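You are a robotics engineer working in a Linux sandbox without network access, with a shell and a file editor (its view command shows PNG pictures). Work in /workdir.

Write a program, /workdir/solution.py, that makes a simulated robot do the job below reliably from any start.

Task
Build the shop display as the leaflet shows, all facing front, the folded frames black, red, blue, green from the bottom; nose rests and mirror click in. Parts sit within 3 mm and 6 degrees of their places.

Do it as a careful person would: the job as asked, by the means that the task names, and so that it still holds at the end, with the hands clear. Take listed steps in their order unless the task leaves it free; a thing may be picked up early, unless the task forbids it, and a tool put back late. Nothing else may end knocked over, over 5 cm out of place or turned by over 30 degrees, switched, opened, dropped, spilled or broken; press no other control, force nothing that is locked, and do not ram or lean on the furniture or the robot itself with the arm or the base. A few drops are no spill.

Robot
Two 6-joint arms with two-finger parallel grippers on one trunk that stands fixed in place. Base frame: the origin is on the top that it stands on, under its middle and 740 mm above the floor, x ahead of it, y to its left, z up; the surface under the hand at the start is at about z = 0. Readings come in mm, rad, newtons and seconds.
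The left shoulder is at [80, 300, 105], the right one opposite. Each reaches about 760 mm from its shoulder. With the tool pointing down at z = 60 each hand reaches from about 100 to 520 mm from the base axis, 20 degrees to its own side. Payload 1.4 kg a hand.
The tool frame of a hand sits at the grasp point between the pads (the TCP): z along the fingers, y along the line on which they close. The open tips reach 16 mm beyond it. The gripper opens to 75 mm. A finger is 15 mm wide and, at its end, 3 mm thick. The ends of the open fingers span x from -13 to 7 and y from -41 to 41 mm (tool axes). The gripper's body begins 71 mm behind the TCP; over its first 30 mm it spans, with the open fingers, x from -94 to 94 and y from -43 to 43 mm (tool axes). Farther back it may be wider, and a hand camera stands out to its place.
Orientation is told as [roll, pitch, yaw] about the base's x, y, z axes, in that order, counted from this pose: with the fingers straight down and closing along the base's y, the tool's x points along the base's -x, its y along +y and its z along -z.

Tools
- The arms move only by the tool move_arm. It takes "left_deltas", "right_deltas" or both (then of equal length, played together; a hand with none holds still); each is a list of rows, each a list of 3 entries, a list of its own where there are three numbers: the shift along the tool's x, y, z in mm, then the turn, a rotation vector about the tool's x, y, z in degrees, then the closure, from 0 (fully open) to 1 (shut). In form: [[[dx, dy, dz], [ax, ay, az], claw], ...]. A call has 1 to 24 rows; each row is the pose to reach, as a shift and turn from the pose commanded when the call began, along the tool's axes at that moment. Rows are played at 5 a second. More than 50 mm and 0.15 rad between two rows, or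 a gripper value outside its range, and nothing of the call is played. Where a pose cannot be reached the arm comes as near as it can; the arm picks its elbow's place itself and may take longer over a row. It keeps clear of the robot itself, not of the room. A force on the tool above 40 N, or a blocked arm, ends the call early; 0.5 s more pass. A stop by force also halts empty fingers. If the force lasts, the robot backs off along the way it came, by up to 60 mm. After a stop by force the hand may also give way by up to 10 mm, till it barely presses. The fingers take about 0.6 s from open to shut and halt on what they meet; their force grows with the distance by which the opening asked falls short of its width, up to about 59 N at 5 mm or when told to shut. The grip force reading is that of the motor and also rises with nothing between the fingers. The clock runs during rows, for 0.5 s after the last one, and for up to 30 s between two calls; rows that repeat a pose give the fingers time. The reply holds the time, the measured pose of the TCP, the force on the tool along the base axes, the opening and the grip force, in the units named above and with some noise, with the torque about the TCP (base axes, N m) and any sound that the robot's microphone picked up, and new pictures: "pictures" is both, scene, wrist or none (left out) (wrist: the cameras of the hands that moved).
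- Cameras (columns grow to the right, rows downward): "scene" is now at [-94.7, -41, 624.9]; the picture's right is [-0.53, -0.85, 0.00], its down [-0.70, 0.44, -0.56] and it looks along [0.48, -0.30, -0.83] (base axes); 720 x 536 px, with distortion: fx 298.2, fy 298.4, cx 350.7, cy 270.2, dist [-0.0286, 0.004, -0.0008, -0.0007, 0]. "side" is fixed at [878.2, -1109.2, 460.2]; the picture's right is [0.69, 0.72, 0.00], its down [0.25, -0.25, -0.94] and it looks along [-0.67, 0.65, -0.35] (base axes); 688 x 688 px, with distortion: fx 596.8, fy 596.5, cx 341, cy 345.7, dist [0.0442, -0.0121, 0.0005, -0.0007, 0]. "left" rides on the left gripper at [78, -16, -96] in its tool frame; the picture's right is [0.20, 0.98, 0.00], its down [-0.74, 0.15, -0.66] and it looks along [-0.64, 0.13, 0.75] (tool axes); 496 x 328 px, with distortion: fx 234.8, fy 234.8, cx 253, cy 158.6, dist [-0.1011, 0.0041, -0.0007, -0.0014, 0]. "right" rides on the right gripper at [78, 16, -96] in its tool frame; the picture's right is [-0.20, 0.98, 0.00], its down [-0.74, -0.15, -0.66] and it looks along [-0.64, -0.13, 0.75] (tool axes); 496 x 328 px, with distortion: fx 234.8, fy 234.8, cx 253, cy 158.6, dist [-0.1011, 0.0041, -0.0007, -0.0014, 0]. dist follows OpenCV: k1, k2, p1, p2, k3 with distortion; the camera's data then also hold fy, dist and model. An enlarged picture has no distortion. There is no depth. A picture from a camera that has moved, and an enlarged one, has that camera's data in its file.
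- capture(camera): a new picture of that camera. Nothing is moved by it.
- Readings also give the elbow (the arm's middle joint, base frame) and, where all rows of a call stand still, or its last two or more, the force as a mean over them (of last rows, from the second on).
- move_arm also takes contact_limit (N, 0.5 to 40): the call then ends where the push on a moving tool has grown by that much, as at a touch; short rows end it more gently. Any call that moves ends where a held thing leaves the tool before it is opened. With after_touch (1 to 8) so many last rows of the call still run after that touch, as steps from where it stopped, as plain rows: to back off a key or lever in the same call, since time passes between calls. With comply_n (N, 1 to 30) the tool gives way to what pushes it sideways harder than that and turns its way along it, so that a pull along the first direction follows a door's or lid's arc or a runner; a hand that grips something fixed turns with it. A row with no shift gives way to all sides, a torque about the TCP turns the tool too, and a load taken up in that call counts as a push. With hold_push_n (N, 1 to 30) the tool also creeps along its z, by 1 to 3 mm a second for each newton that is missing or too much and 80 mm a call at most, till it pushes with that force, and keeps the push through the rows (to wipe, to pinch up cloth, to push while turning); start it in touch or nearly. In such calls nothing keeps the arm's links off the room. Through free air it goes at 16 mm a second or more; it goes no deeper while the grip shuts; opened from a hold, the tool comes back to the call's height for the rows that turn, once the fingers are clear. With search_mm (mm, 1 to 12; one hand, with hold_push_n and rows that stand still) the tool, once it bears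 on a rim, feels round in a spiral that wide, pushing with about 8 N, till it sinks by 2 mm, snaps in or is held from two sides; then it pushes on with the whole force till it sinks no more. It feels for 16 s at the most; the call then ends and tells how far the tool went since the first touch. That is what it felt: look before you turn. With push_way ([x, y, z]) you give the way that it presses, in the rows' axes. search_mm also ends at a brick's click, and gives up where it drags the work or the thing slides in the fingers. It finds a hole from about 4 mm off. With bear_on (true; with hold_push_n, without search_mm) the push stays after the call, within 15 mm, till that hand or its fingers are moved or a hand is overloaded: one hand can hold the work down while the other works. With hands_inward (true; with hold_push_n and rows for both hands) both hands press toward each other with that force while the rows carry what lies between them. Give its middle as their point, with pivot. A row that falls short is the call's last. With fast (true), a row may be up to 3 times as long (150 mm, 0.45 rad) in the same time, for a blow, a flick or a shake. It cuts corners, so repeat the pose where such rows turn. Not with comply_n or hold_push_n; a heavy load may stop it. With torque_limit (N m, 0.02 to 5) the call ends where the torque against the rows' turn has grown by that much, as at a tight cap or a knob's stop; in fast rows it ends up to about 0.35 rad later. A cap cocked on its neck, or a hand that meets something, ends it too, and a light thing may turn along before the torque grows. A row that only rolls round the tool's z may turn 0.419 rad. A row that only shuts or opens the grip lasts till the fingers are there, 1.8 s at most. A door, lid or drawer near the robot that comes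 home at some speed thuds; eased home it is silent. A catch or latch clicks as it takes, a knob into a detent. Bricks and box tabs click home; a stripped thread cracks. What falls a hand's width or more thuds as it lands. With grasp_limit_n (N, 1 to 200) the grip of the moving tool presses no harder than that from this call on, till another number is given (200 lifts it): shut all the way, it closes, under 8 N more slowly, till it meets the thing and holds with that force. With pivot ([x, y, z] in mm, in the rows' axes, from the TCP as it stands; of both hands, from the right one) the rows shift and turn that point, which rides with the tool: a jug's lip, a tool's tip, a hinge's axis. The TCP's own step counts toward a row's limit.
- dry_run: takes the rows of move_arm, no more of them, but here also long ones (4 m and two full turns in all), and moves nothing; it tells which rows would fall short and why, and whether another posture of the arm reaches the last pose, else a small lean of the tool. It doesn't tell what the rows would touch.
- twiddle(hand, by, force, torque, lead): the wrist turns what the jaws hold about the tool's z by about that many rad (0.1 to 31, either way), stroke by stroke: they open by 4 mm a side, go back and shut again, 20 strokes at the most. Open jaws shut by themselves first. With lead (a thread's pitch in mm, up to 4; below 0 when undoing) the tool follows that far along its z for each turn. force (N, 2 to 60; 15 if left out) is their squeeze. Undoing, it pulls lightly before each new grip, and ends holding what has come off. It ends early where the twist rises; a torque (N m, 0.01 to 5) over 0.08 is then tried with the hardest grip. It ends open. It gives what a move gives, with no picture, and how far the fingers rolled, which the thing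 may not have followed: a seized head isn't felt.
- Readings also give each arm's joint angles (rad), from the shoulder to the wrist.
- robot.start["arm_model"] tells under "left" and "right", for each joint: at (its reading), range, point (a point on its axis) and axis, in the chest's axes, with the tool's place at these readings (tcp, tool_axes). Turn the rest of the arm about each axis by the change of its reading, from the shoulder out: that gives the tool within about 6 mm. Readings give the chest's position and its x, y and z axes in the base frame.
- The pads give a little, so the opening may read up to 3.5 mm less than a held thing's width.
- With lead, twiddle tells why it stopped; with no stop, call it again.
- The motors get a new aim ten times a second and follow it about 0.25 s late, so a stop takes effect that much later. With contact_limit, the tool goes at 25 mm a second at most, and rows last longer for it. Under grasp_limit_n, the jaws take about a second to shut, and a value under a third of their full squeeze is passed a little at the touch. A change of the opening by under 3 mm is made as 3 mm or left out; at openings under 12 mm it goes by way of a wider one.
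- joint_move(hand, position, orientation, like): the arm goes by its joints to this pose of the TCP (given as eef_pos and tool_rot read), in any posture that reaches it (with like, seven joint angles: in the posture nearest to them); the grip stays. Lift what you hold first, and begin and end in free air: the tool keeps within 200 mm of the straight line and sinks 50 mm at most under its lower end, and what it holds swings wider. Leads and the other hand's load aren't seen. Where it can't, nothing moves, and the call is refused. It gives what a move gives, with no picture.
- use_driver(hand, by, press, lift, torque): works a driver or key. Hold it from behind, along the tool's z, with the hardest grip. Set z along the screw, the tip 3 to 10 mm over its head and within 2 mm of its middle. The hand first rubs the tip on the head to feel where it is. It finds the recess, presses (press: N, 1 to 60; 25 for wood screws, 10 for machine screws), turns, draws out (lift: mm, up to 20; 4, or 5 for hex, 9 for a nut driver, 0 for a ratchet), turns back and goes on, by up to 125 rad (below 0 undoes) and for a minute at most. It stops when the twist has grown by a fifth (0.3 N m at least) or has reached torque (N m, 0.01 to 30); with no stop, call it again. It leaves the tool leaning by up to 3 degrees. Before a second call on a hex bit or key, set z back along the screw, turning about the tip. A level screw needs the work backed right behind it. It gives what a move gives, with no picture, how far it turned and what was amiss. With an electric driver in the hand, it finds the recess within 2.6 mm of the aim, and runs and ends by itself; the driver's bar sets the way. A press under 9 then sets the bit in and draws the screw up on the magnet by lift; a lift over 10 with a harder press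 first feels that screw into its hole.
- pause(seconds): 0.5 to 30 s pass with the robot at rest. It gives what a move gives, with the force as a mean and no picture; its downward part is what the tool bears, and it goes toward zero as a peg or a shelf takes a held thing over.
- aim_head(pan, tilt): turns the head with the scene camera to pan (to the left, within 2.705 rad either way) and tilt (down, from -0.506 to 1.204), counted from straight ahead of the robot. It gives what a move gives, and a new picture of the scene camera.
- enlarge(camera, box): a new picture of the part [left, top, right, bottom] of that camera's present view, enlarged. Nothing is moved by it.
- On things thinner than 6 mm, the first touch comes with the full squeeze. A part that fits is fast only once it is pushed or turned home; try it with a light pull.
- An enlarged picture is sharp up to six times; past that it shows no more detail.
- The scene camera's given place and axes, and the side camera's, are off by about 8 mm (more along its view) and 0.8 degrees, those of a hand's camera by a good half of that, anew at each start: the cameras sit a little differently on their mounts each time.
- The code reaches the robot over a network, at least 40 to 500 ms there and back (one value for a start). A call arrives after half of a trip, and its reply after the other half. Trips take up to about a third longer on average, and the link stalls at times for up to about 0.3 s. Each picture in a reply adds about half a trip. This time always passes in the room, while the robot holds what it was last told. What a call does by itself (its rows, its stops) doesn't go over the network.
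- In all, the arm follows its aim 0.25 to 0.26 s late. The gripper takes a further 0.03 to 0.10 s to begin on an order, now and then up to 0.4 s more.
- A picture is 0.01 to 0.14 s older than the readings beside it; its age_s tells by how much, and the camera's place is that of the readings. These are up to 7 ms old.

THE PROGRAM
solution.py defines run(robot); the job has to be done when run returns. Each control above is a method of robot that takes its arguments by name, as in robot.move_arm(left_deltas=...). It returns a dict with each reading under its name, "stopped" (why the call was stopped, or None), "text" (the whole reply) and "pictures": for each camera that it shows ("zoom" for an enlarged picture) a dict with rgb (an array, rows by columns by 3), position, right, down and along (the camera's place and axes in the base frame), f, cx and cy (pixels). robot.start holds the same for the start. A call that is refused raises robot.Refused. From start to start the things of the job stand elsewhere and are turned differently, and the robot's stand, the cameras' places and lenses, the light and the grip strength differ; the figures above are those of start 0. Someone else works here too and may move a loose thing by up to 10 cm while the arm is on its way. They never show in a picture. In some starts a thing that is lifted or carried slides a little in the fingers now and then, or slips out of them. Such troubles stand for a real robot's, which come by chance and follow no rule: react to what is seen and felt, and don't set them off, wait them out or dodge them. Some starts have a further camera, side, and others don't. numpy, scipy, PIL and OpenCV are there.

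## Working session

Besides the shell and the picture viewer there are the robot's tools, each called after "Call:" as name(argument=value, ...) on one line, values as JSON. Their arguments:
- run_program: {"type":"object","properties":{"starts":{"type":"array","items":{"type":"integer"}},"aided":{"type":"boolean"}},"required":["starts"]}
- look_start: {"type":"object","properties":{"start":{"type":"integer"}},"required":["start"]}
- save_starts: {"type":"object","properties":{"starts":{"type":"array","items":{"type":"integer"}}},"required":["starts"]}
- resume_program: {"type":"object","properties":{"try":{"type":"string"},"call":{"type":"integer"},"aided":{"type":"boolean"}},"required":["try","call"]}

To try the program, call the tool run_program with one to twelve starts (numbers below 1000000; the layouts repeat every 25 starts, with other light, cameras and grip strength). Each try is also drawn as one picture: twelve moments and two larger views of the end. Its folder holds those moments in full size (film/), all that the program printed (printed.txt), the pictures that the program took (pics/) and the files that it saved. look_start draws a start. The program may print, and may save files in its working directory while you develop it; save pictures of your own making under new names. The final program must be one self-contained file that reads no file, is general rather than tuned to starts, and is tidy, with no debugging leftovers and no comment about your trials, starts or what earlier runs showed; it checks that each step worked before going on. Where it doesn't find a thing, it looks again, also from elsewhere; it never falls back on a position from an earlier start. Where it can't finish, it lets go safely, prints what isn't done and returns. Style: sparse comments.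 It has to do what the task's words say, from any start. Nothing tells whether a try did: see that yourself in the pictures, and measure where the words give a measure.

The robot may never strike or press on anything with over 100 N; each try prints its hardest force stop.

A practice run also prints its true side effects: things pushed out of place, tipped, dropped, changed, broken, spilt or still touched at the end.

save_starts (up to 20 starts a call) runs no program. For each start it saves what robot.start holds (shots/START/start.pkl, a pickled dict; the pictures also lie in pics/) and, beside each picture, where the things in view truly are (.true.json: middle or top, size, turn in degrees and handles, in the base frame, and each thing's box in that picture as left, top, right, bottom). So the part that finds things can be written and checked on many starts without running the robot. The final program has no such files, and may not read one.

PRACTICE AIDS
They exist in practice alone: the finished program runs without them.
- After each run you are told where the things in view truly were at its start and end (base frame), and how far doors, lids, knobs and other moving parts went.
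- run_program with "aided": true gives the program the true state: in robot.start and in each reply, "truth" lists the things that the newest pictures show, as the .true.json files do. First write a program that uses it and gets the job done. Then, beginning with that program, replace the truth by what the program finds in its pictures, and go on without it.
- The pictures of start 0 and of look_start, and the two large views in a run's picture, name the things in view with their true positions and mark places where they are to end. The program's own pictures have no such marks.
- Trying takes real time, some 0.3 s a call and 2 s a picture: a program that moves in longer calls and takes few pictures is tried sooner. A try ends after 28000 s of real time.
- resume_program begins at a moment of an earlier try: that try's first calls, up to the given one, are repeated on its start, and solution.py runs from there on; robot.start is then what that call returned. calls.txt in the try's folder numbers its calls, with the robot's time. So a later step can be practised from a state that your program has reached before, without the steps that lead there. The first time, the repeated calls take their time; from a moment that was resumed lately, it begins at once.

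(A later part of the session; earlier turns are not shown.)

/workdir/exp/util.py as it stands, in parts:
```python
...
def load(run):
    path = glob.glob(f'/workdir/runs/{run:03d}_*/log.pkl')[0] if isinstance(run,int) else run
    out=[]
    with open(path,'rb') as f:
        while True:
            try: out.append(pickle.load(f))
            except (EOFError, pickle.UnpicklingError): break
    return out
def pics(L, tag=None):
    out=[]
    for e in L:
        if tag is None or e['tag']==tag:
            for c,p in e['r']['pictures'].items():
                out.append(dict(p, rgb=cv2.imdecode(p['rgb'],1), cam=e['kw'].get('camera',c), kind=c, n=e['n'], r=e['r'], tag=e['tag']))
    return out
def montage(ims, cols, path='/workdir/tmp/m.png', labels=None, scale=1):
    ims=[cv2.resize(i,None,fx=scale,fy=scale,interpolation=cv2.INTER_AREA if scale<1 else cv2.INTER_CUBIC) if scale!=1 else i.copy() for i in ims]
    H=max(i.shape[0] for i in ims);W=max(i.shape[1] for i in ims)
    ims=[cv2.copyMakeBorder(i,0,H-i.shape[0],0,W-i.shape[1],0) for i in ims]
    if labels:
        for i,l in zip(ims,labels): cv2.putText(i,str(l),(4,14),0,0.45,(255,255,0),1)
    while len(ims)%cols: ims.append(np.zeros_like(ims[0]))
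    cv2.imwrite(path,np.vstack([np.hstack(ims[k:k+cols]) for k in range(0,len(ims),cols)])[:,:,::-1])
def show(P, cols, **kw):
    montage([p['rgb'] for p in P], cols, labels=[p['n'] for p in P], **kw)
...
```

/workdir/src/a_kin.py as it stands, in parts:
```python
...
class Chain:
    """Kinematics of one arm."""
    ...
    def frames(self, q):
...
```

```bash
cd /workdir; cat exp/common.py exp/util.py exp/vis.py exp/ba.py; cat exp/e4.py
```

```text
import pickle, time, os, sys

class Logged:
    """Development wrapper: records calls, readings and pictures."""
    def __init__(self, robot):
        self._r = robot
        self.start = robot.start
        self.Refused = robot.Refused
        self.f = open('log.pkl', 'wb')
        self.tag = ''
        self.n = 0
        self._save('start', {}, robot.start)
    def _save(self, name, kw, r):
        d = {k: v for k, v in r.items() if k != 'pictures'}
        d['pictures'] = {c: dict(p, rgb=cv2.imencode('.png', p['rgb'])[1]) for c, p in (r.get('pictures') or {}).items()}
        pickle.dump(dict(n=self.n, name=name, kw=kw, r=d, tag=self.tag, t=time.time()), self.f)
        self.f.flush()
    def note(self, name, **kw):
        pickle.dump(dict(n=self.n, name=name, kw=kw, r={'pictures': {}}, tag=self.tag, t=time.time()), self.f)
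        self.f.flush()
    def __getattr__(self, name):
        fn = getattr(self._r, name)
        def call(**kw):
            r = fn(**kw)
            self.n += 1
            self._save(name, kw, r)
            return r
        return call

class Simple:
    def __init__(self, robot, side):
        self.robot, self.side = robot, side
        st = robot.start
        self.chain = Chain(st['arm_model'][side], np.array(st['chest position']))
        self.cmd = None
        self.claw = 0
        self.r = st
    def sync(self, T):
        self.r = self.robot.joint_move(hand=self.side, position=T[:3,3].tolist(), orientation=Rotation.from_matrix(T[:3,:3]@DOWN).as_euler('xyz').tolist())
        self.cmd = T
        self.q = self.chain.solve(T)[0]
    def rows(self, poses, **kw):
        for k in range(0, len(poses), 24):
            part = poses[k:k+24]
            rows = []
            for T in part:
                D = inv(self.cmd) @ T
                rows.append([D[:3,3].tolist(), np.degrees(rotvec(D[:3,:3])).tolist(), self.claw])
            last = k + 24 >= len(poses)
            self.r = self.robot.move_arm(**{self.side+'_deltas': rows}, **(kw if last else {}))
            if self.r['stopped']: print('stopped', self.r['stopped'])
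            self.cmd = part[-1]
        self.q = self.chain.ik(self.cmd, self.q)[0]
        return self.r
    def goq(self, q, hold=2, **kw):
        n = 1
        while True:
            P = [self.chain.fk(self.q + (q - self.q) * i / n) for i in range(n + 1)]
            G = np.array([gap(a, b) for a, b in zip(P, P[1:])])
            if np.linalg.norm(G[:, :3], axis=1).max() < 45 and np.linalg.norm(G[:, 3:], axis=1).max() < 0.14: break
            n += 1
        return self.rows(P[1:] + P[-1:] * hold, **kw)
    def go(self, T, **kw):
        q, miss = self.chain.solve(T)
        if miss > 0.5: print('miss', T[:3,3], miss)
        return self.goq(q, **kw)
    def line(self, T, step=30, hold=2, **kw):
        d = gap(self.cmd, T)
        n = int(max(np.linalg.norm(d[:3]) / step, np.linalg.norm(d[3:]) / 0.14)) + 1
        return self.rows([nudge(self.cmd, d * i / n) for i in range(1, n + 1)] + [T] * hold, **kw)
    def read(self):
        return pose(self.r[self.side+'_eef_pos'], Rotation.from_euler('xyz', self.r[self.side+'_tool_rot']).as_matrix() @ DOWN)
    def joints(self):
        return np.array(self.r[self.side+'_joint angles'])[MOVING]

def proj(p, P):
    d = np.asarray(P, float) - p['position']
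    x, y, z = d @ p['right'], d @ p['down'], d @ p['along']
    x, y = x / z, y / z
    k = p.get('dist', [0, 0])
    r2 = x * x + y * y
    s = 1 + k[0] * r2 + k[1] * r2 * r2
    return p['cx'] + p['f'] * x * s, p['cy'] + p['f'] * y * s

def zoom_at(robot, cam, p, P, z):
    h, w = p['rgb'].shape[:2]
    u, v = proj(p, P)
    a, b = w / z / 2, h / z / 2
    u, v = min(max(u, a), w - a), min(max(v, b), h - b)
    return robot.enlarge(camera=cam, box=[int(u - a), int(v - b), int(u + a), int(v + b)])
import sys; sys.path.insert(0,'/workdir/src')
from a_kin import *
import pickle, glob
np.set_printoptions(precision=2, suppress=True, linewidth=200)
def load(run):
    path = glob.glob(f'/workdir/runs/{run:03d}_*/log.pkl')[0] if isinstance(run,int) else run
    out=[]
    with open(path,'rb') as f:
        while True:
            try: out.append(pickle.load(f))
            except (EOFError, pickle.UnpicklingError): break
    return out
def pics(L, tag=None):
    out=[]
    for e in L:
        if tag is None or e['tag']==tag:
            for c,p in e['r']['pictures'].items():
                out.append(dict(p, rgb=cv2.imdecode(p['rgb'],1), cam=e['kw'].get('camera',c), kind=c, n=e['n'], r=e['r'], tag=e['tag']))
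    return out
def montage(ims, cols, path='/workdir/tmp/m.png', labels=None, scale=1):
    ims=[cv2.resize(i,None,fx=scale,fy=scale,interpolation=cv2.INTER_AREA if scale<1 else cv2.INTER_CUBIC) if scale!=1 else i.copy() for i in ims]
    H=max(i.shape[0] for i in ims);W=max(i.shape[1] for i in ims)
    ims=[cv2.copyMakeBorder(i,0,H-i.shape[0],0,W-i.shape[1],0) for i in ims]
    if labels:
        for i,l in zip(ims,labels): cv2.putText(i,str(l),(4,14),0,0.45,(255,255,0),1)
    while len(ims)%cols: ims.append(np.zeros_like(ims[0]))
    cv2.imwrite(path,np.vstack([np.hstack(ims[k:k+cols]) for k in range(0,len(ims),cols)])[:,:,::-1])
def show(P, cols, **kw):
    montage([p['rgb'] for p in P], cols, labels=[p['n'] for p in P], **kw)
def scatter(series, xr, yr, w=330, h=260, title=''):
    im=np.full((h,w,3),255,np.uint8)
    X=lambda x:int((x-xr[0])/(xr[1]-xr[0])*(w-1)); Y=lambda y:int((yr[1]-y)/(yr[1]-yr[0])*(h-1))
    def ticks(r):
        s=10**np.floor(np.log10((r[1]-r[0])/3)); s=s*(5 if (r[1]-r[0])/s>20 else 2 if (r[1]-r[0])/s>10 else 1)
        return np.arange(np.ceil(r[0]/s)*s,r[1],s)
    for t in ticks(xr): cv2.line(im,(X(t),0),(X(t),h),(220,220,220) if t else (120,120,120),1); cv2.putText(im,'%g'%t,(X(t),h-3),0,0.3,(0,0,0))
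    for t in ticks(yr): cv2.line(im,(0,Y(t)),(w,Y(t)),(220,220,220) if t else (120,120,120),1); cv2.putText(im,'%g'%t,(0,Y(t)),0,0.3,(0,0,0))
    for (x,y),c in zip(series,[(255,0,0),(0,160,0),(0,0,255),(200,0,200),(0,170,170),(0,0,0)]):
        for a,b in zip(x,y): cv2.circle(im,(X(a),Y(b)),2,c,-1)
    cv2.putText(im,title,(30,12),0,0.4,(0,0,0))
    return im
from util import *
exec(open('/workdir/src/b_vision.py').read())
exec(open('/workdir/src/c_parts.py').read())
def rectify(view, origin, ex, ey, w, h, res):
    """picture on the plane origin + a*ex + b*ey, a in w, b in h"""
    a,b=np.meshgrid(np.arange(w[0],w[1],res),np.arange(h[0],h[1],res))
    P=np.array(origin)+a[...,None]*np.array(ex)+b[...,None]*np.array(ey)
    uv,_=view.project(P)
    im=cv2.remap(view.rgb,uv[...,0].astype('f4'),uv[...,1].astype('f4'),cv2.INTER_CUBIC)
    return im
def grid(im,w,h,res,step=10,lab=2):
    im=im.copy()
    ov=im.copy()
    for a in np.arange(np.ceil(w[0]/step)*step,w[1],step):
        x=int(round((a-w[0])/res)); cv2.line(ov,(x,0),(x,im.shape[0]),(0,255,255),1)
    for b in np.arange(np.ceil(h[0]/step)*step,h[1],step):
        y=int(round((b-h[0])/res)); cv2.line(ov,(0,y),(im.shape[1],y),(0,255,255),1)
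    im=cv2.addWeighted(im,0.75,ov,0.25,0)
    for a in np.arange(np.ceil(w[0]/step/lab)*step*lab,w[1],step*lab):
        cv2.putText(im,'%g'%a,(int((a-w[0])/res)-8,10),0,0.35,(255,255,255),1)
    for b in np.arange(np.ceil(h[0]/step/lab)*step*lab,h[1],step*lab):
        cv2.putText(im,'%g'%b,(0,int((b-h[0])/res)+4),0,0.35,(255,255,255),1)
    return im
def overlay(view, fit=None, scale=1, marks=None):
    im=cv2.resize(view.rgb,None,fx=scale,fy=scale,interpolation=cv2.INTER_CUBIC)
    for m in (marks if marks is not None else fit.marks):
        if m.view is not view: continue
        uv=view.project(apply(m.body.world(),m.local()))[0]
        good=getattr(m,'good',np.ones(len(uv),bool))
        for p,g in zip(uv,good):
            cv2.circle(im,tuple(np.round(((p+0.5)*scale-0.5)*16).astype(int)),16,(0,255,255) if g else (255,0,255),-1,cv2.LINE_AA,4)
    return im
def wire(view, bodies, scale=1, im=None, col=(255,0,255)):
    if im is None: im=cv2.resize(view.rgb,None,fx=scale,fy=scale,interpolation=cv2.INTER_CUBIC)
    for b in bodies:
        E=apply(b.world(),b.shape.edges)
        t=np.linspace(0,1,7)[None,:,None]
        P=E[:,:1]*(1-t)+E[:,1:]*t
        uv,z=view.project(P)
        for l,zz in zip(uv,z):
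            if zz.min()>10 and np.abs(l).max()<5000: cv2.polylines(im,[np.round(((l+0.5)*scale-0.5)*16).astype(np.int32)],False,col,1,cv2.LINE_AA,4)
    return im
from vis import *
import json, os
G=dict(mort_l=30.8,mort_w=8.8,mort_x0=-85,mort_x1=75,mort_y=83,mid_y=-15,slot_x=132,slot_w=4.8,slot_l=90.8,sock_x=-90,sock_y=100,sock_w=8.6,
 sh_hx=0,sh_hl=17,sh_hw=8.8,sh_hy=83,sh_px=11,sh_pl=6.6,sh_pw=8.6,sh_t=5,lip_b=3,lip_bh=11,lip_f=3,lip_fh=11,
 p_front=127,p_run=58,p_z0=16,p_rise=30,t_x0=106,t_l=16,t_w=8,t_h=8,t_c=2,t_i=2,p_back=-127,p_top=161,n_z=139,n_x=-116,n_w=4.8,n_c=2,f_x0=-73.5,f_x1=86.5,f_l=30,f_h=12,
 r_y0=10.7,r_y1=10,r_z1=8,r_y2=7.5,r_z2=13,r_y3=5,r_z3=16.5,r_y4=1.7,r_z4=18,r_t=11,r_peg=5,
 m_tilt=0,m_x=0,m_z=162,m_t=8,m_ch=5,m_cr=9,m_r=32,m_sr=4,m_peg=10,
 st_l=312,st_w=44,st_h=14,ph_l=240,ph_w=88,ph_h=16,hh_l=28,hh_w=220,hh_h=15,nh_l=28,nh_w=120,nh_h=15)
if os.path.exists('/workdir/exp/G.json'): G.update(json.load(open('/workdir/exp/G.json')))
BUILD=dict(plinth=plinth_shape,shelf=shelf_shape,panel=panel_shape,rest=rest_shape,mirror=mirror_shape,
  header=lambda g:board_shape(200,70),plate=lambda g:board_shape(90,36),
  strip=lambda g:holder_shape(g['st_l'],g['st_w'],g['st_h']),rack=lambda g:holder_shape(g['ph_l'],g['ph_w'],g['ph_h']),
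  hh=lambda g:holder_shape(g['hh_l'],g['hh_w'],g['hh_h']),nh=lambda g:holder_shape(g['nh_l'],g['nh_w'],g['nh_h']))
class Spy(dict):
    def __init__(s,g): super().__init__(g); s.used=set()
    def __getitem__(s,k): s.used.add(k); return super().__getitem__(k)
def mk(kind,p,a=0,cov=None,parent=None):
    n=Node(kind,BUILD[kind](G),pose(p,rz(a)),cov=cov,parent=parent); n.kind=kind; return n
def ba_step(f, params, reach=5, sig=2.0, verbose=False):
    """one joint Gauss-Newton step of poses and geometry"""
    f.refine(reach)
    J=np.vstack([m.jacobian(f.free) for m in f.marks])
    off=[m.offsets() for m in f.marks]
    r=np.concatenate([m.found-o for m,o in zip(f.marks,off)]); w=np.concatenate([m.weight for m in f.marks])
    Jg=np.zeros((len(r),len(params)))
    kinds={m.body.kind for m in f.marks if hasattr(m.body,'kind')}
    used={}
    for k in kinds:
        s=Spy(G); BUILD[k](s); used[k]=s.used
    for j,p in enumerate(params):
        g=dict(G); g[p]+=0.02
        S={k:BUILD[k](g) for k in kinds if p in used[k]}
        Jg[:,j]=np.concatenate([(m.offsets(S[m.body.kind])-o)/0.02 if getattr(m.body,'kind',0) in S else 0*o for m,o in zip(f.marks,off)])
    A=np.hstack([J,Jg]); n=J.shape[1]
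    Pm=np.zeros((A.shape[1],)*2); Pm[:n,:n]=f.prior; Pm[n:,n:]=np.eye(len(params))/sig**2
    d=np.r_[f.drift(),np.zeros(len(params))]
    # use raw quality with a softer kernel so that misplaced features pull
    q=np.concatenate([m.weight*(1+(((m.found-o))/0.8)**2)**2 for m,o in zip(f.marks,off)])
    x=np.zeros(A.shape[1])
    for b in np.geomspace(reach,0.8,8):
        w=q/(1+((r-A@x)/b)**2)**2
        H=A.T@(A*w[:,None])+Pm
        x=np.linalg.solve(H,A.T@(w*r)-Pm@d)
    f.shift(x[:n])
    for p,v in zip(params,x[n:]): G[p]=float(G[p]+v)
    S={}
    for b in f.bodies:
        if hasattr(b,'kind'):
            if b.kind not in S: S[b.kind]=BUILD[b.kind](G)
            b.shape=S[b.kind]
    sd=np.sqrt(np.diag(np.linalg.inv(H)))[n:]
    if verbose: print(' '.join('%s=%.2f(%.2f)'%(p,G[p],s) for p,s in zip(params,sd)), 'rms',np.sqrt((w*(r-A@x)**2).sum()/w.sum()))
FLAT=spread([1,1,.005],[.002,.002,.5])
def scene0():
    S={}
    S['plinth']=mk('plinth',[316.48,-324.5,20],-0.35,cov=FLAT)
    for i,(x,y,a) in enumerate(((192.64,-58.27,-2.09),(274.49,-72.25,-1.05),(336.06,-60,0),(399.9,-73.42,0.04))): S['shelf%d'%i]=mk('shelf',[x,y,0],a,cov=FLAT)
    S['header']=mk('header',[115,-65,3],cov=spread(.3,.5)); S['plate']=mk('plate',[115,-685,3],cov=spread(.3,.5))
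    S['hh']=mk('hh',[115,-65,0]); S['nh']=mk('nh',[115,-685,0])
    S['strip']=mk('strip',[280,95,0],cov=spread([5,.01,.005],.002)); S['rack']=mk('rack',[285,-530,0],cov=spread([5,.01,.005],.002))
    for i,x in enumerate((205,270,335,400)): S['rest%d'%i]=mk('rest',[x,95,13.5],cov=spread([.2,.1,1],.1))
    S['mirror']=mk('mirror',[140,95,13.5],cov=spread([2,.1,1],.1))
    for i,y in enumerate((-502,-558)): S['panel%d'%i]=mk('panel',[283,y,16],cov=spread([.3,.1,.3],.1))
    return S
def run(robot):
    robot = Logged(robot)
    R, L = Simple(robot, 'right'), Simple(robot, 'left')
    side = robot.start['pictures']['side']
    R.sync(pose([300, -300, 150], DOWN))
    L.sync(pose([300, 300, 120], DOWN))
    robot.tag = 'side'
    for P, z in (([434,-629,20], 6), ([362,-717,21], 6), ([275,-717,21], 6), ([227,-694,23], 6), ([115,-685,20], 6), ([283,-530,40], 2.5)):
        zoom_at(robot, 'side', side, P, z)
    robot.tag = 'fingers'
    for A, T in ((R, pose([230,-324,70], ry(15)@DOWN)), (L, pose([230,300,70], ry(15)@DOWN))):
        for claw in (0, 0.5, 0.85, 1):
            A.claw = claw
            r = A.go(T, hold=5, pictures='wrist')
            robot.enlarge(camera=A.side, box=[150, 100, 350, 232])
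            if claw in (0.85, 1):
                robot.enlarge(camera=A.side, box=[200, 115, 300, 181])
            if claw == 0:
                robot.enlarge(camera=A.side, box=[135, 110, 235, 176])
                robot.enlarge(camera=A.side, box=[275, 110, 375, 176])
    robot.tag = 'press'
    for A, T in ((L, pose([330,300,25], DOWN)), (L, pose([330,380,25], rz(90)@ry(-25)@DOWN))):
        A.go(pose([330,300,80], DOWN)); A.go(nudge(T, np.array([0,0,30,0,0,0])))
        A.line(T)
        for dz in (10, 15, 20, 30, 40, 50, 30, 0):
            A.line(nudge(T, np.array([0,0,-dz,0,0,0])), step=5, hold=4)
            robot.note('press', cmd=A.cmd, side=A.side, reply={k: v for k, v in A.r.items() if k not in ('pictures', 'truth')})
    L.claw = 0
    L.go(pose([300,300,120], DOWN))
    robot.tag = 'mirror'
    for T in (pose([190,220,170], rz(-100)@ry(-30)@DOWN), pose([260,200,110], rz(-115)@ry(-15)@DOWN)):
        r = L.go(T, pictures='wrist'); p = r['pictures']['left']
        for P, z in (([140,95,173], 3), ([140,95,30], 3)):
            zoom_at(robot, 'left', p, P, z)
    L.go(pose([300,300,120], DOWN))
    robot.tag = 'frames'
    R.claw = 0
    R.go(pose([330,-330,160], DOWN))
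    R.go(pose([330,-330,260], ry(-35)@DOWN))
    R.go(pose([330,-650,260], rz(-50)@ry(-35)@DOWN))
    for p0, yaw, tilt, pts in (([440,-640,100], -50, 15, [[434,-629,20],[362,-717,20]]), ([360,-720,90], -90, 12, [[362,-717,20]]), ([270,-730,100], -90, 0, [[275,-717,20],[227,-694,20]]),
                         ([220,-720,100], -90, 0, [[227,-694,20],[275,-717,20]]), ([260,-700,100], -150, 0, [[227,-694,20],[115,-685,20]]), ([330,-710,100], -150, 0, [[275,-717,20]]), ([340,-715,100], -10, 10, [[362,-717,20]])):
        r = R.go(pose(p0, rz(yaw)@ry(-tilt)@DOWN), hold=4, pictures='wrist'); p = r['pictures']['right']
        for P in pts:
            zoom_at(robot, 'right', p, P, 2.2)
```

View /workdir/start0/pics/000_scene.png

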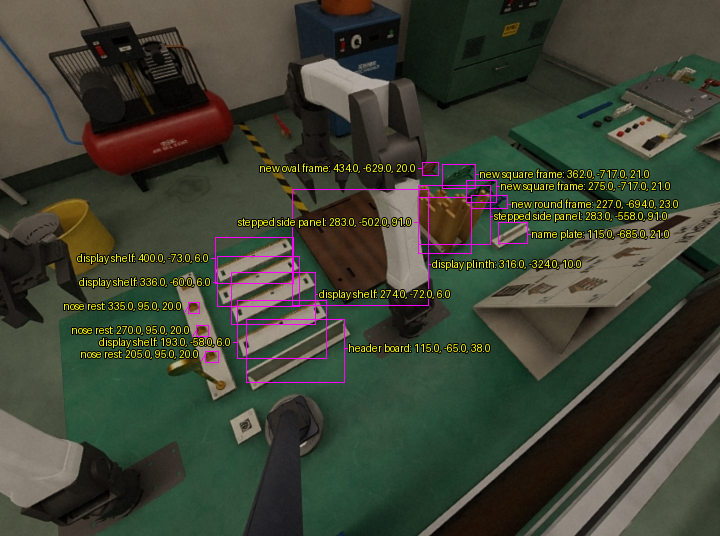

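View /workdir/start0/pics/000_side.png

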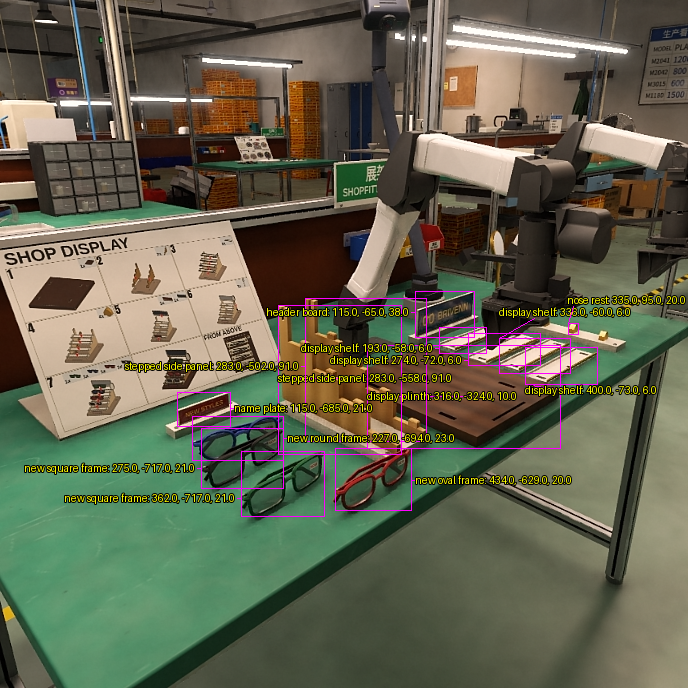

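```bash
cd /workdir/exp; cat > v6.py <<'E'
from vis import *
L=load(6)
P=pics(L,'side'); show(P[:4],2,path='/workdir/tmp/m.png')
P=pics(L,'frames'); print([(p['n'],p['kind']) for p in P]); show(P,4,path='/workdir/tmp/m2.png',scale=0.9)
P=pics(L,'fingers'); print([(p['n'],p['kind']) for p in P]); show(P,5,path='/workdir/tmp/m3.png',scale=0.7)
E
python3 v6.py; ls /workdir/runs/006_start0 /workdir/runs/006_start0/film; cat /workdir/runs/006_start0/printed.txt | cut -c1-300 | head -30
```

```text
[(66, 'right'), (67, 'zoom'), (68, 'zoom'), (69, 'right'), (70, 'zoom'), (71, 'right'), (72, 'zoom'), (73, 'zoom'), (74, 'right'), (75, 'zoom'), (76, 'zoom'), (77, 'right'), (78, 'zoom'), (79, 'zoom'), (80, 'right'), (81, 'zoom'), (82, 'right'), (83, 'zoom')]
[(9, 'right'), (10, 'zoom'), (11, 'zoom'), (12, 'zoom'), (13, 'right'), (14, 'zoom'), (15, 'right'), (16, 'zoom'), (17, 'zoom'), (18, 'right'), (19, 'zoom'), (20, 'zoom'), (21, 'left'), (22, 'zoom'), (23, 'zoom'), (24, 'zoom'), (25, 'left'), (26, 'zoom'), (27, 'left'), (28, 'zoom'), (29, 'zoom'), (30, 'left'), (31, 'zoom'), (32, 'zoom')]
/workdir/runs/006_start0:
calls.txt
film
film.png
log.pkl
pics
printed.txt
solution.py

/workdir/runs/006_start0/film:
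00_0s.png
01_13s.png
02_19s.png
03_31s.png
04_44s.png
05_56s.png
06_62s.png
07_75s.png
08_90s.png
09_103s.png
10_109s.png
11_122s.png
miss [190. 220. 170.] 5.395260611394376
miss [ 440. -640.  100.] 17.528210148373386
miss [ 360. -720.   90.] 29.219313023882275
miss [ 270. -730.  100.] 28.269615438057997
miss [ 220. -720.  100.] 15.120726233328071
miss [ 330. -710.  100.] 13.937723348273025
miss [ 340. -715.  100.] 15.74764373135317
```

View /workdir/tmp/m.png

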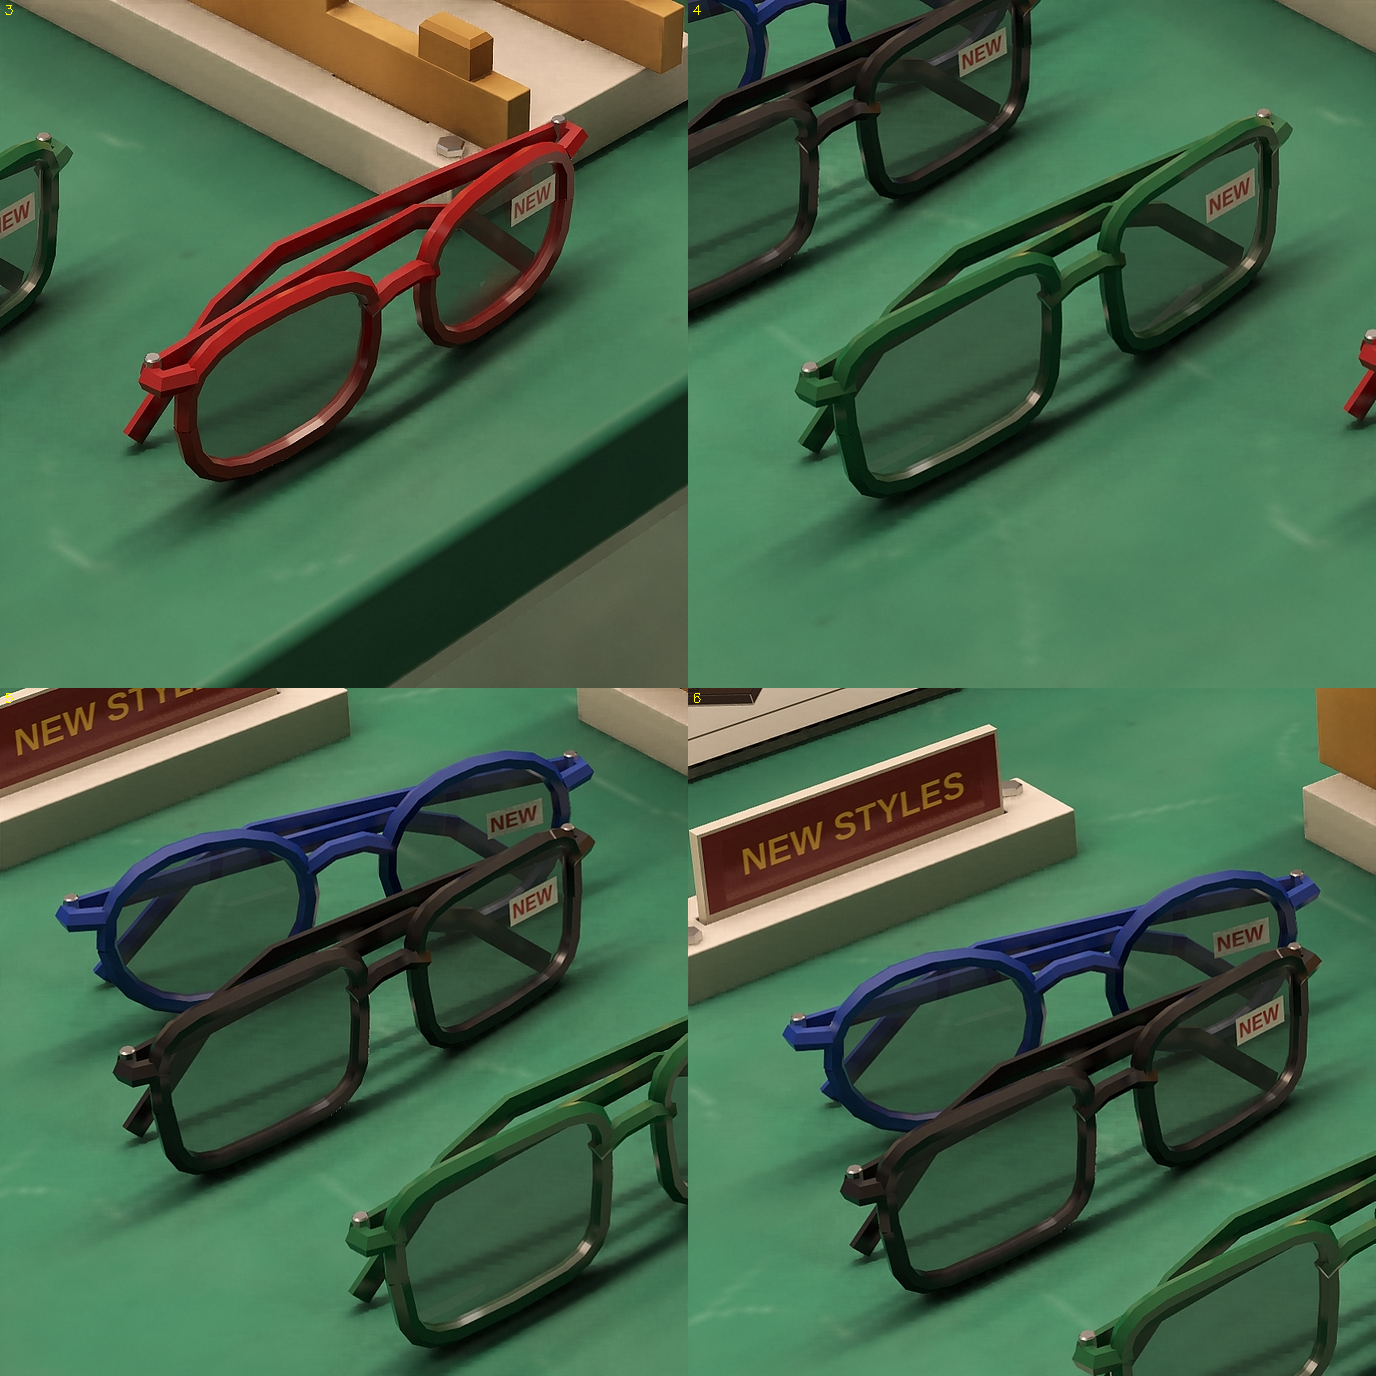

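View /workdir/tmp/m2.png

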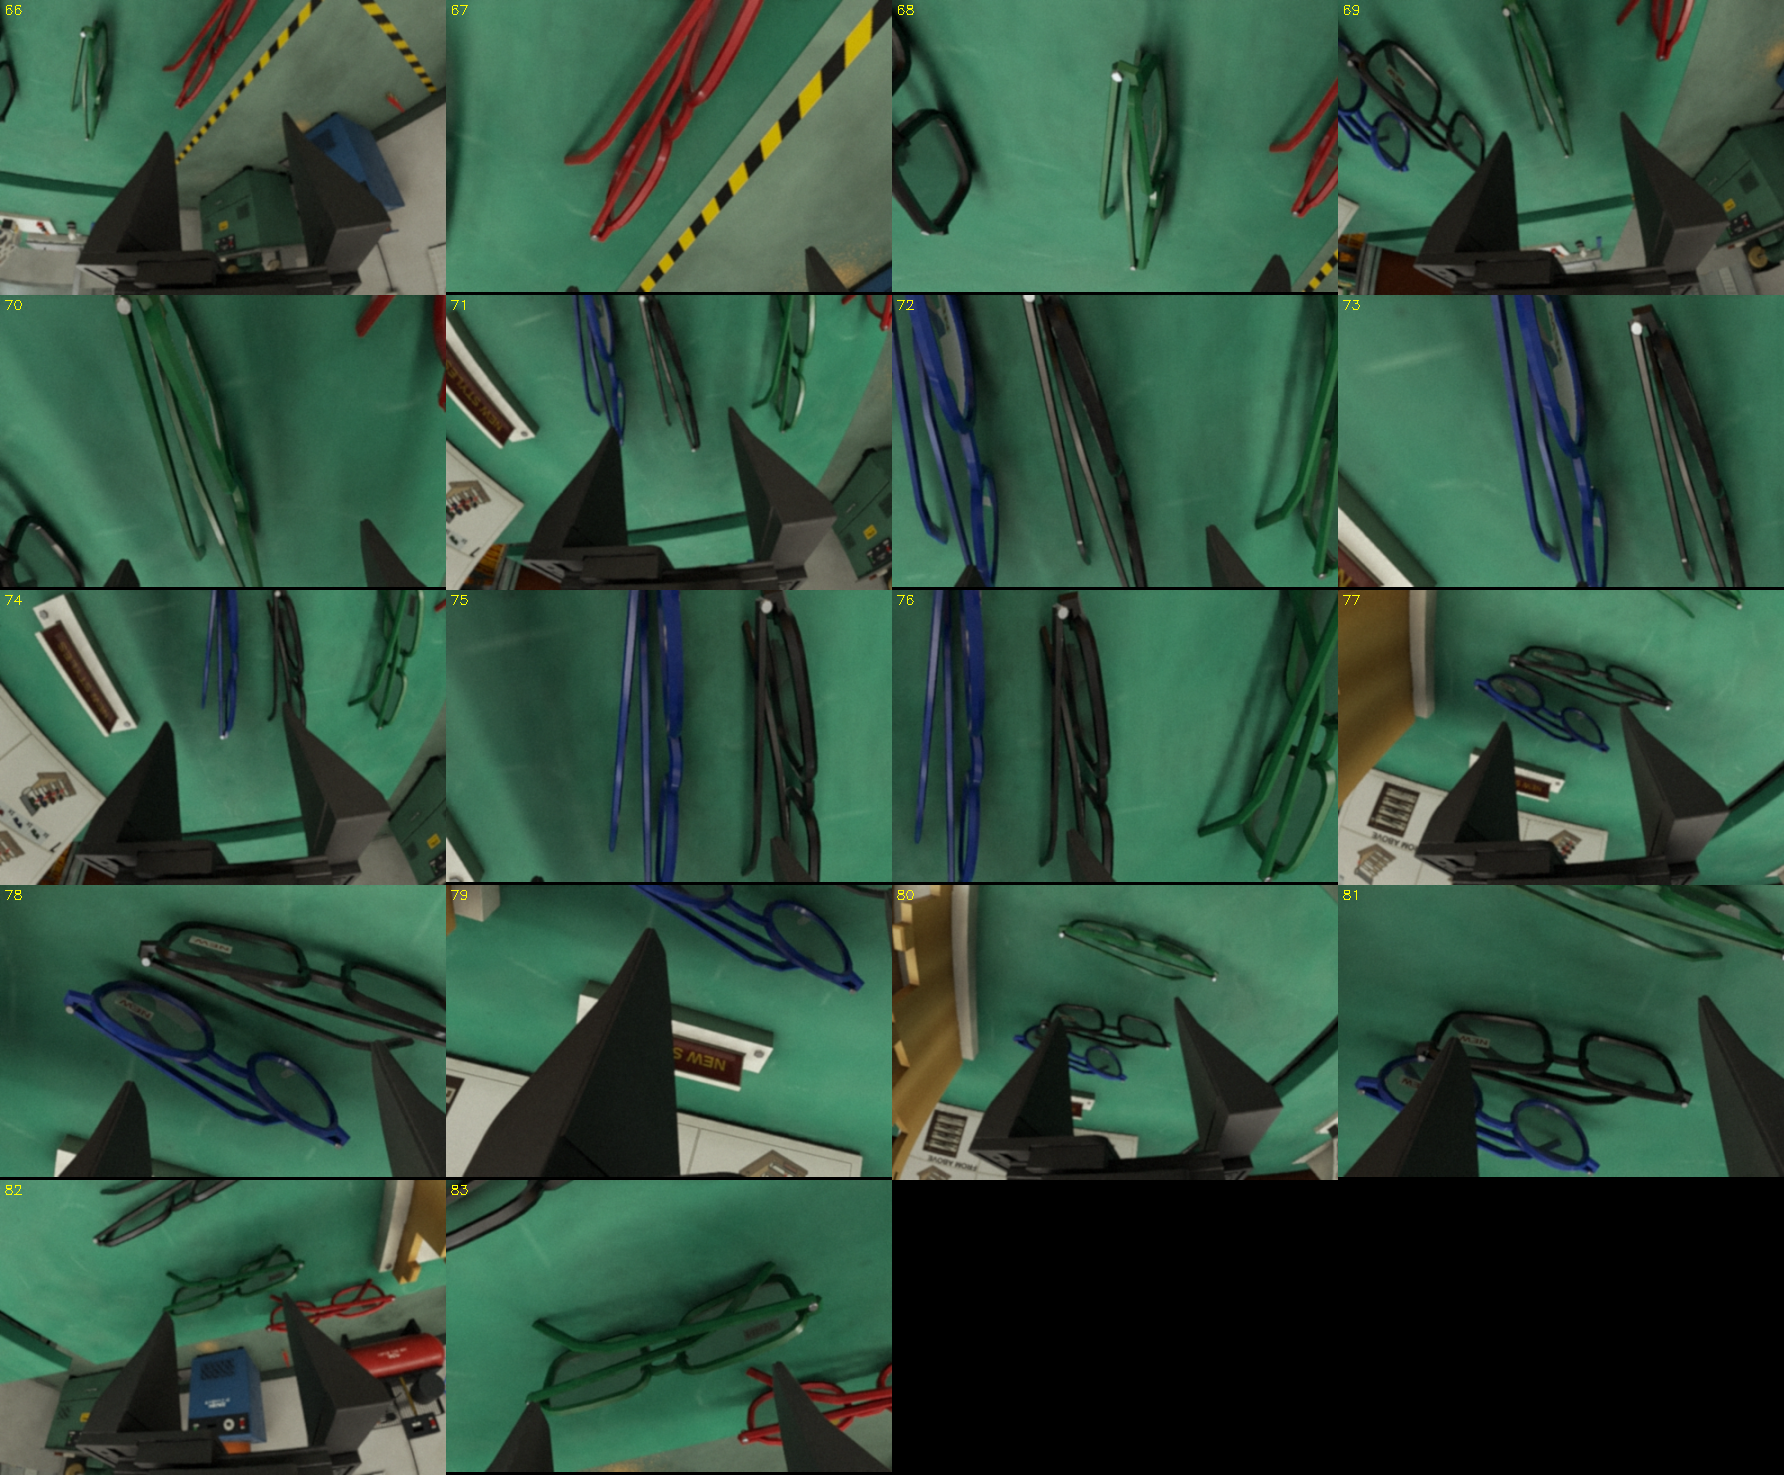

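View /workdir/tmp/m3.png

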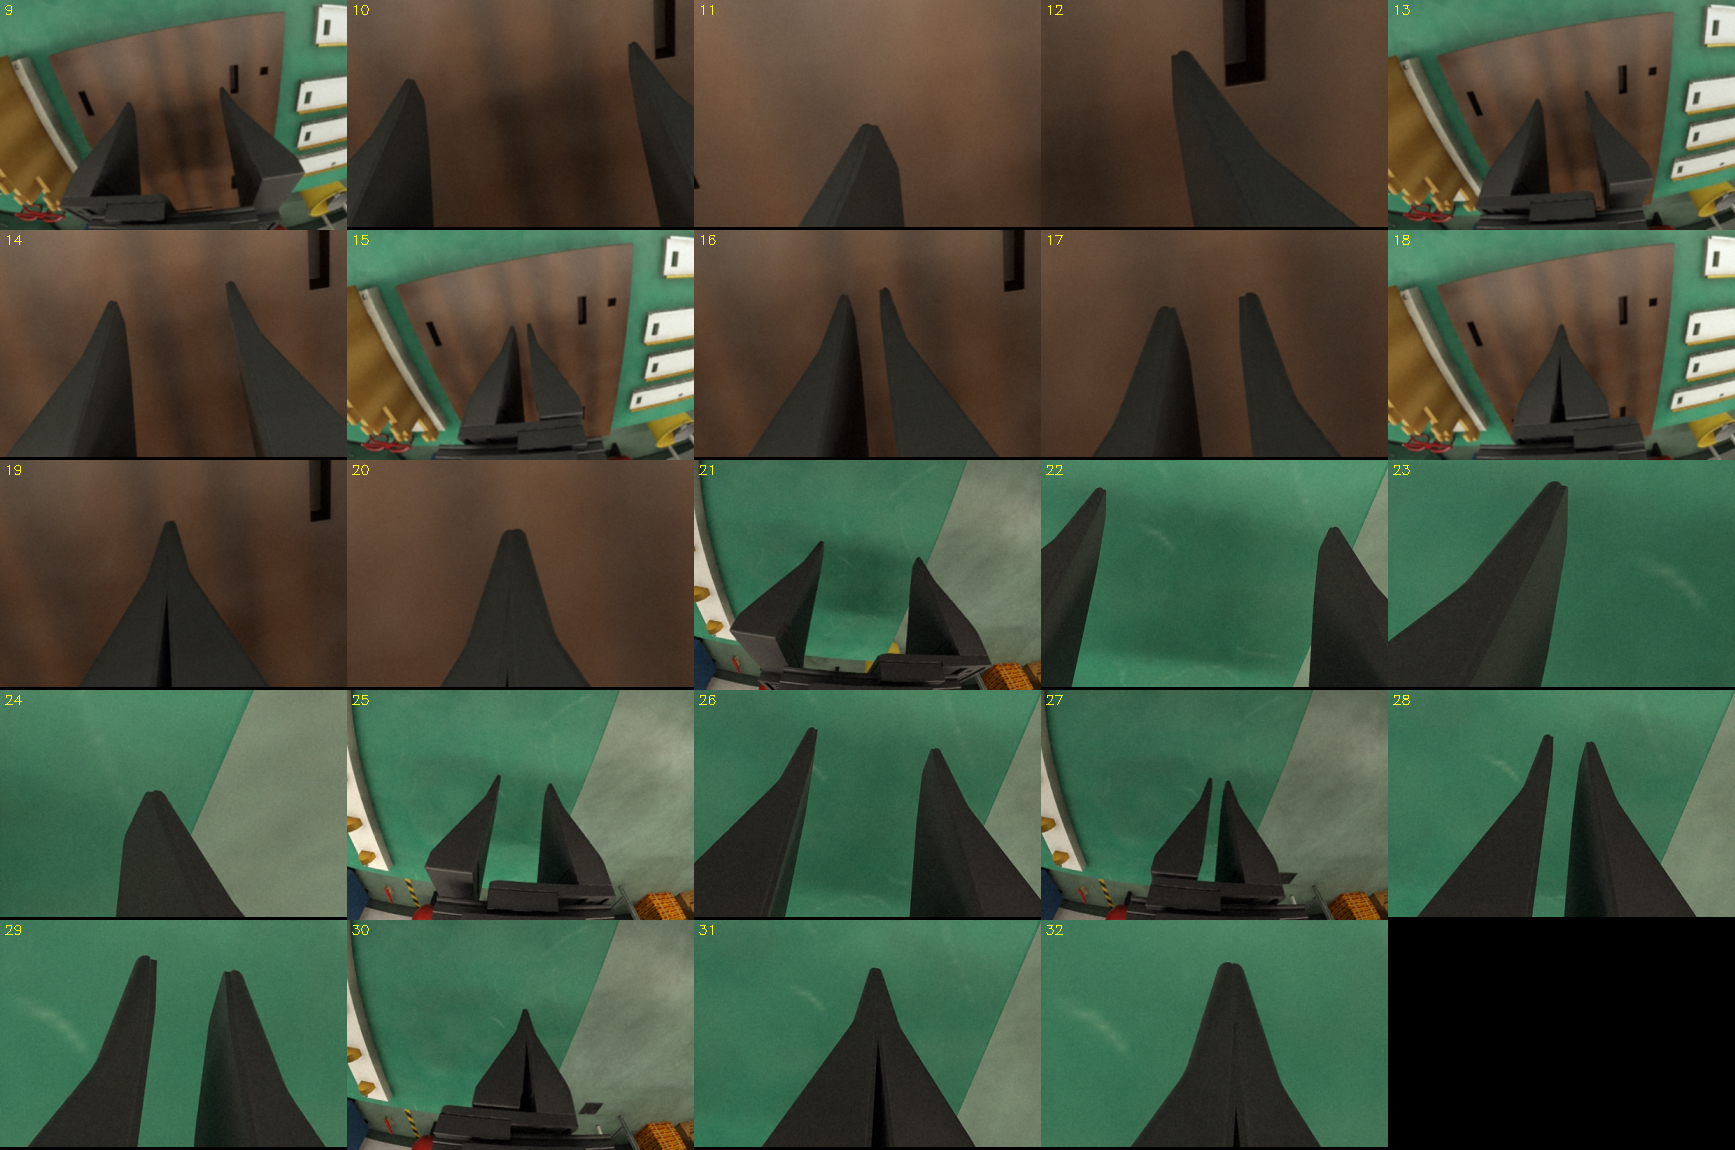

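```bash
cd /workdir/exp; cat > q1.py <<'E'
from vis import *
s=pickle.load(open('/workdir/shots/0/start.pkl','rb'))
for side in ('right','left'):
    c=Chain(s['arm_model'][side],np.array(s['chest position']))
    print(c.low,c.high,c.at)
    q=np.array([0,0,np.pi/2,0,np.pi/2,0])
    T,p,a=c.frames(q); print(T);print(p);print(a)
print(s.keys())
for k in range(12):
    s=pickle.load(open(f'/workdir/shots/{k}/start.pkl','rb'))
    print(k,s['chest position'],s['head pan, tilt'],np.round(s['pictures']['scene']['position']),round(s['pictures']['scene']['f']),round(s['pictures']['right']['f']),s['pictures']['right']['rgb'].shape,s['pictures']['scene']['rgb'].shape,s['right_eef_pos'],s['left_eef_pos'],list(s['pictures']), np.round(s['arm_model']['right']['point'][0]))
L=load(4)
for t in ('gripper','side'):
    P=pics(L,t); print(t,[(p['n'],p['cam'],p['kind']) for p in P])
show(pics(L,'gripper')[:9],3,scale=0.8)
E
python3 q1.py; cat h1.py
```

```text
[-2.58 -1.54  0.03 -1.54  0.03 -2.06] [3.02 2.06 3.05 1.54 3.11 2.06] [0.01 0.44 1.29 1.42 1.56 0.01]
[[   0.      0.      1.    565.31]
 [   0.      1.     -0.   -299.99]
 [  -1.      0.      0.    384.95]
 [   0.      0.      0.      1.  ]]
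[[  60.   -300.     64.  ]
 [  80.   -299.98  104.9 ]
 [  79.93 -299.98  368.96]
 [ 324.97 -300.02  428.97]
 [ 398.98 -299.96  468.42]
 [ 434.27 -300.03  428.98]]
[[ 0.  0.  1.]
 [ 0.  1.  0.]
 [ 0.  1.  0.]
 [ 0.  1.  0.]
 [ 0. -0. -1.]
 [ 1. -0.  0.]]
[-2.58 -1.54  0.03 -1.54  0.03 -2.06] [3.02 2.06 3.05 1.54 3.11 2.06] [0.01 0.43 1.33 1.39 1.56 0.01]
[[  0.     0.     1.   565.26]
 [  0.     1.    -0.   299.98]
 [ -1.     0.     0.   384.98]
 [  0.     0.     0.     1.  ]]
[[ 60.   300.    64.  ]
 [ 80.   300.   104.9 ]
 [ 79.98 300.01 368.91]
 [324.98 299.96 428.92]
 [398.95 299.96 468.48]
 [434.29 300.05 428.91]]
[[ 0.  0. -1.]
 [-0.  1.  0.]
 [-0.  1. -0.]
 [-0.  1.  0.]
 [-0. -0.  1.]
 [-1.  0. -0.]]
dict_keys(['stopped', 'text', 'clock', 'left_eef_pos', 'left_tool_rot', 'left_wrist_force', 'left_wrist_torque', 'left_opening', 'left_gripper_force', 'left_joint angles', 'left_elbow', 'right_eef_pos', 'right_tool_rot', 'right_wrist_force', 'right_wrist_torque', 'right_opening', 'right_gripper_force', 'right_joint angles', 'right_elbow', 'chest position', 'chest axes', 'head pan, tilt', 'pictures', 'arm_model'])
0 [-0.0, 0.0, 104.9] [-0.56, 0.974] [-95. -41. 625.] 298 235 (328, 496, 3) (536, 720, 3) [398.4, -294.9, 124.8] [397.3, 293.6, 117.7] ['scene', 'right', 'left', 'side'] [  60. -300.  -41.]
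1 [-0.1, -0.0, 104.9] [-0.499, 1.019] [-95. -35. 622.] 392 235 (328, 496, 3) (536, 720, 3) [397.5, -294.5, 124.8] [397.7, 294.6, 106.2] ['scene', 'right', 'left', 'side'] [  60. -300.  -41.]
2 [-0.1, -0.1, 105.0] [-0.534, 1.009] [-96. -38. 622.] 377 235 (328, 496, 3) (536, 720, 3) [397.5, -294.7, 124.7] [397.1, 294.4, 117.1] ['scene', 'right', 'left', 'side'] [  60. -300.  -41.]
3 [-0.0, 0.0, 105.1] [-0.522, 0.958] [-92. -39. 626.] 321 235 (328, 496, 3) (536, 720, 3) [397.7, -294.0, 125.0] [395.6, 293.7, 118.5] ['scene', 'right', 'left', 'side'] [  60. -300.  -41.]
4 [-0.0, 0.0, 104.8] [-0.593, 1.023] [-99. -41. 621.] 364 235 (328, 496, 3) (536, 720, 3) [398.1, -294.5, 125.8] [397.6, 293.4, 118.6] ['scene', 'right', 'left', 'side'] [  60. -300.  -41.]
5 [0.1, 0.2, 105.0] [-0.557, 1.011] [-97. -39. 622.] 327 235 (328, 496, 3) (536, 720, 3) [397.6, -295.0, 125.2] [397.1, 294.0, 118.1] ['scene', 'right', 'left', 'side'] [  60. -300.  -41.]
6 [0.0, -0.1, 105.0] [-0.476, 0.972] [-91. -35. 625.] 400 235 (328, 496, 3) (536, 720, 3) [398.1, -294.7, 125.9] [398.1, 294.4, 119.9] ['scene', 'right', 'left', 'side'] [  60. -300.  -41.]
7 [0.0, 0.1, 104.8] [-0.508, 0.977] [-93. -37. 625.] 327 235 (328, 496, 3) (536, 720, 3) [397.7, -295.1, 125.0] [397.3, 294.2, 126.9] ['scene', 'right', 'left', 'side'] [  60. -300.  -41.]
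8 [0.1, -0.1, 105.2] [-0.508, 0.953] [-91. -38. 627.] 373 235 (328, 496, 3) (536, 720, 3) [397.9, -294.6, 125.0] [394.5, 294.2, 118.7] ['scene', 'right', 'left', 'side'] [  60. -300.  -41.]
9 [-0.0, -0.0, 105.1] [-0.391, 0.96] [-88. -30. 626.] 294 235 (328, 496, 3) (536, 720, 3) [397.6, -294.1, 124.9] [397.2, 294.2, 117.9] ['scene', 'right', 'left', 'side'] [  60. -300.  -41.]
10 [-0.1, -0.1, 104.9] [-0.464, 0.981] [-91. -34. 624.] 302 235 (328, 496, 3) (536, 720, 3) [398.0, -294.4, 124.7] [395.1, 293.7, 119.2] ['scene', 'right', 'left', 'side'] [  60. -300.  -41.]
11 [-0.1, 0.0, 105.1] [-0.557, 0.993] [-96. -40. 624.] 329 235 (328, 496, 3) (536, 720, 3) [397.3, -294.4, 124.6] [396.7, 293.7, 116.7] ['scene', 'right', 'left', 'side'] [  60. -300.  -41.]
gripper [(3, 'right', 'right'), (4, 'side', 'zoom'), (5, 'right', 'right'), (6, 'side', 'zoom'), (7, 'right', 'right'), (8, 'side', 'zoom'), (9, 'right', 'right'), (10, 'side', 'zoom'), (11, 'right', 'right'), (12, 'side', 'zoom')]
side [(71, 'side', 'zoom'), (72, 'side', 'zoom'), (73, 'side', 'zoom'), (74, 'side', 'zoom'), (75, 'side', 'zoom'), (76, 'side', 'zoom')]
from ba import *
L=load(4)
P={p['n']:p for p in pics(L)}
D=pickle.load(open('k1.pkl','rb'))
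X=np.mean([d[2] for d in D],0); X[:3,:3]=ortho(X[:3,:3]); X=moved(X,np.r_[2.25,-4.5,0.8,np.radians([.15,-.08,-.35])])
print(X)
S=scene0(); B=list(S.values())
c=Node('side',None,camera_pose(P[72]),cov=spread(8,.8)); v=[View(P[n],c) for n in (72,74,75,76,73)]
f=Fit(v,B,B,[c]); f.search(); f.refine(); f.refine(4)
T={n:D[i][1]@inv(X) for i,n in enumerate((4,6,8,10,12))}
w,h,res=(-125,105),(-215,30),0.3
ims=[]
def rect(n,o,ex,w,h=h):
    t=T[n]; return grid(np.clip(rectify(View(P[n],c),apply(t,o),t[:3,:3]@ex,t[:3,2],w,h,res)*2.2,0,255).astype('u1'),w,h,res)
ims.append(rect(10,[0,0,0],[1,0,0],w)); ims.append(rect(8,[0,-37.5,0],[1,0,0],(-110,30)));ims.append(rect(6,[0,0,0],[0,1,0],(-90,90)))
cv2.imwrite('/workdir/tmp/m.png',np.hstack(ims)[:,:,::-1])
```

```bash
cd /workdir/exp; python3 h1.py; cat > q2.py <<'E'
from vis import *
L=load(4)
P=[p for p in pics(L,'gripper') if p['cam']=='side']
s=pickle.load(open('/workdir/shots/0/start.pkl','rb'))
ims=[np.clip(p['rgb']*1.8,0,255).astype('u1') for p in P]
ims.append(cv2.resize(np.clip(s['pictures']['side']['rgb'][90:400,310:620]*1.5,0,255).astype('u1'),(688,688),interpolation=cv2.INTER_CUBIC))
montage(ims,3,path='/workdir/tmp/m2.png',scale=0.8)
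E
python3 q2.py
```

```text
[[ -0.2   -0.74  -0.64  81.29]
 [  0.98  -0.15  -0.13  18.98]
 [  0.    -0.65   0.76 -92.05]
 [  0.     0.     0.     1.  ]]
```

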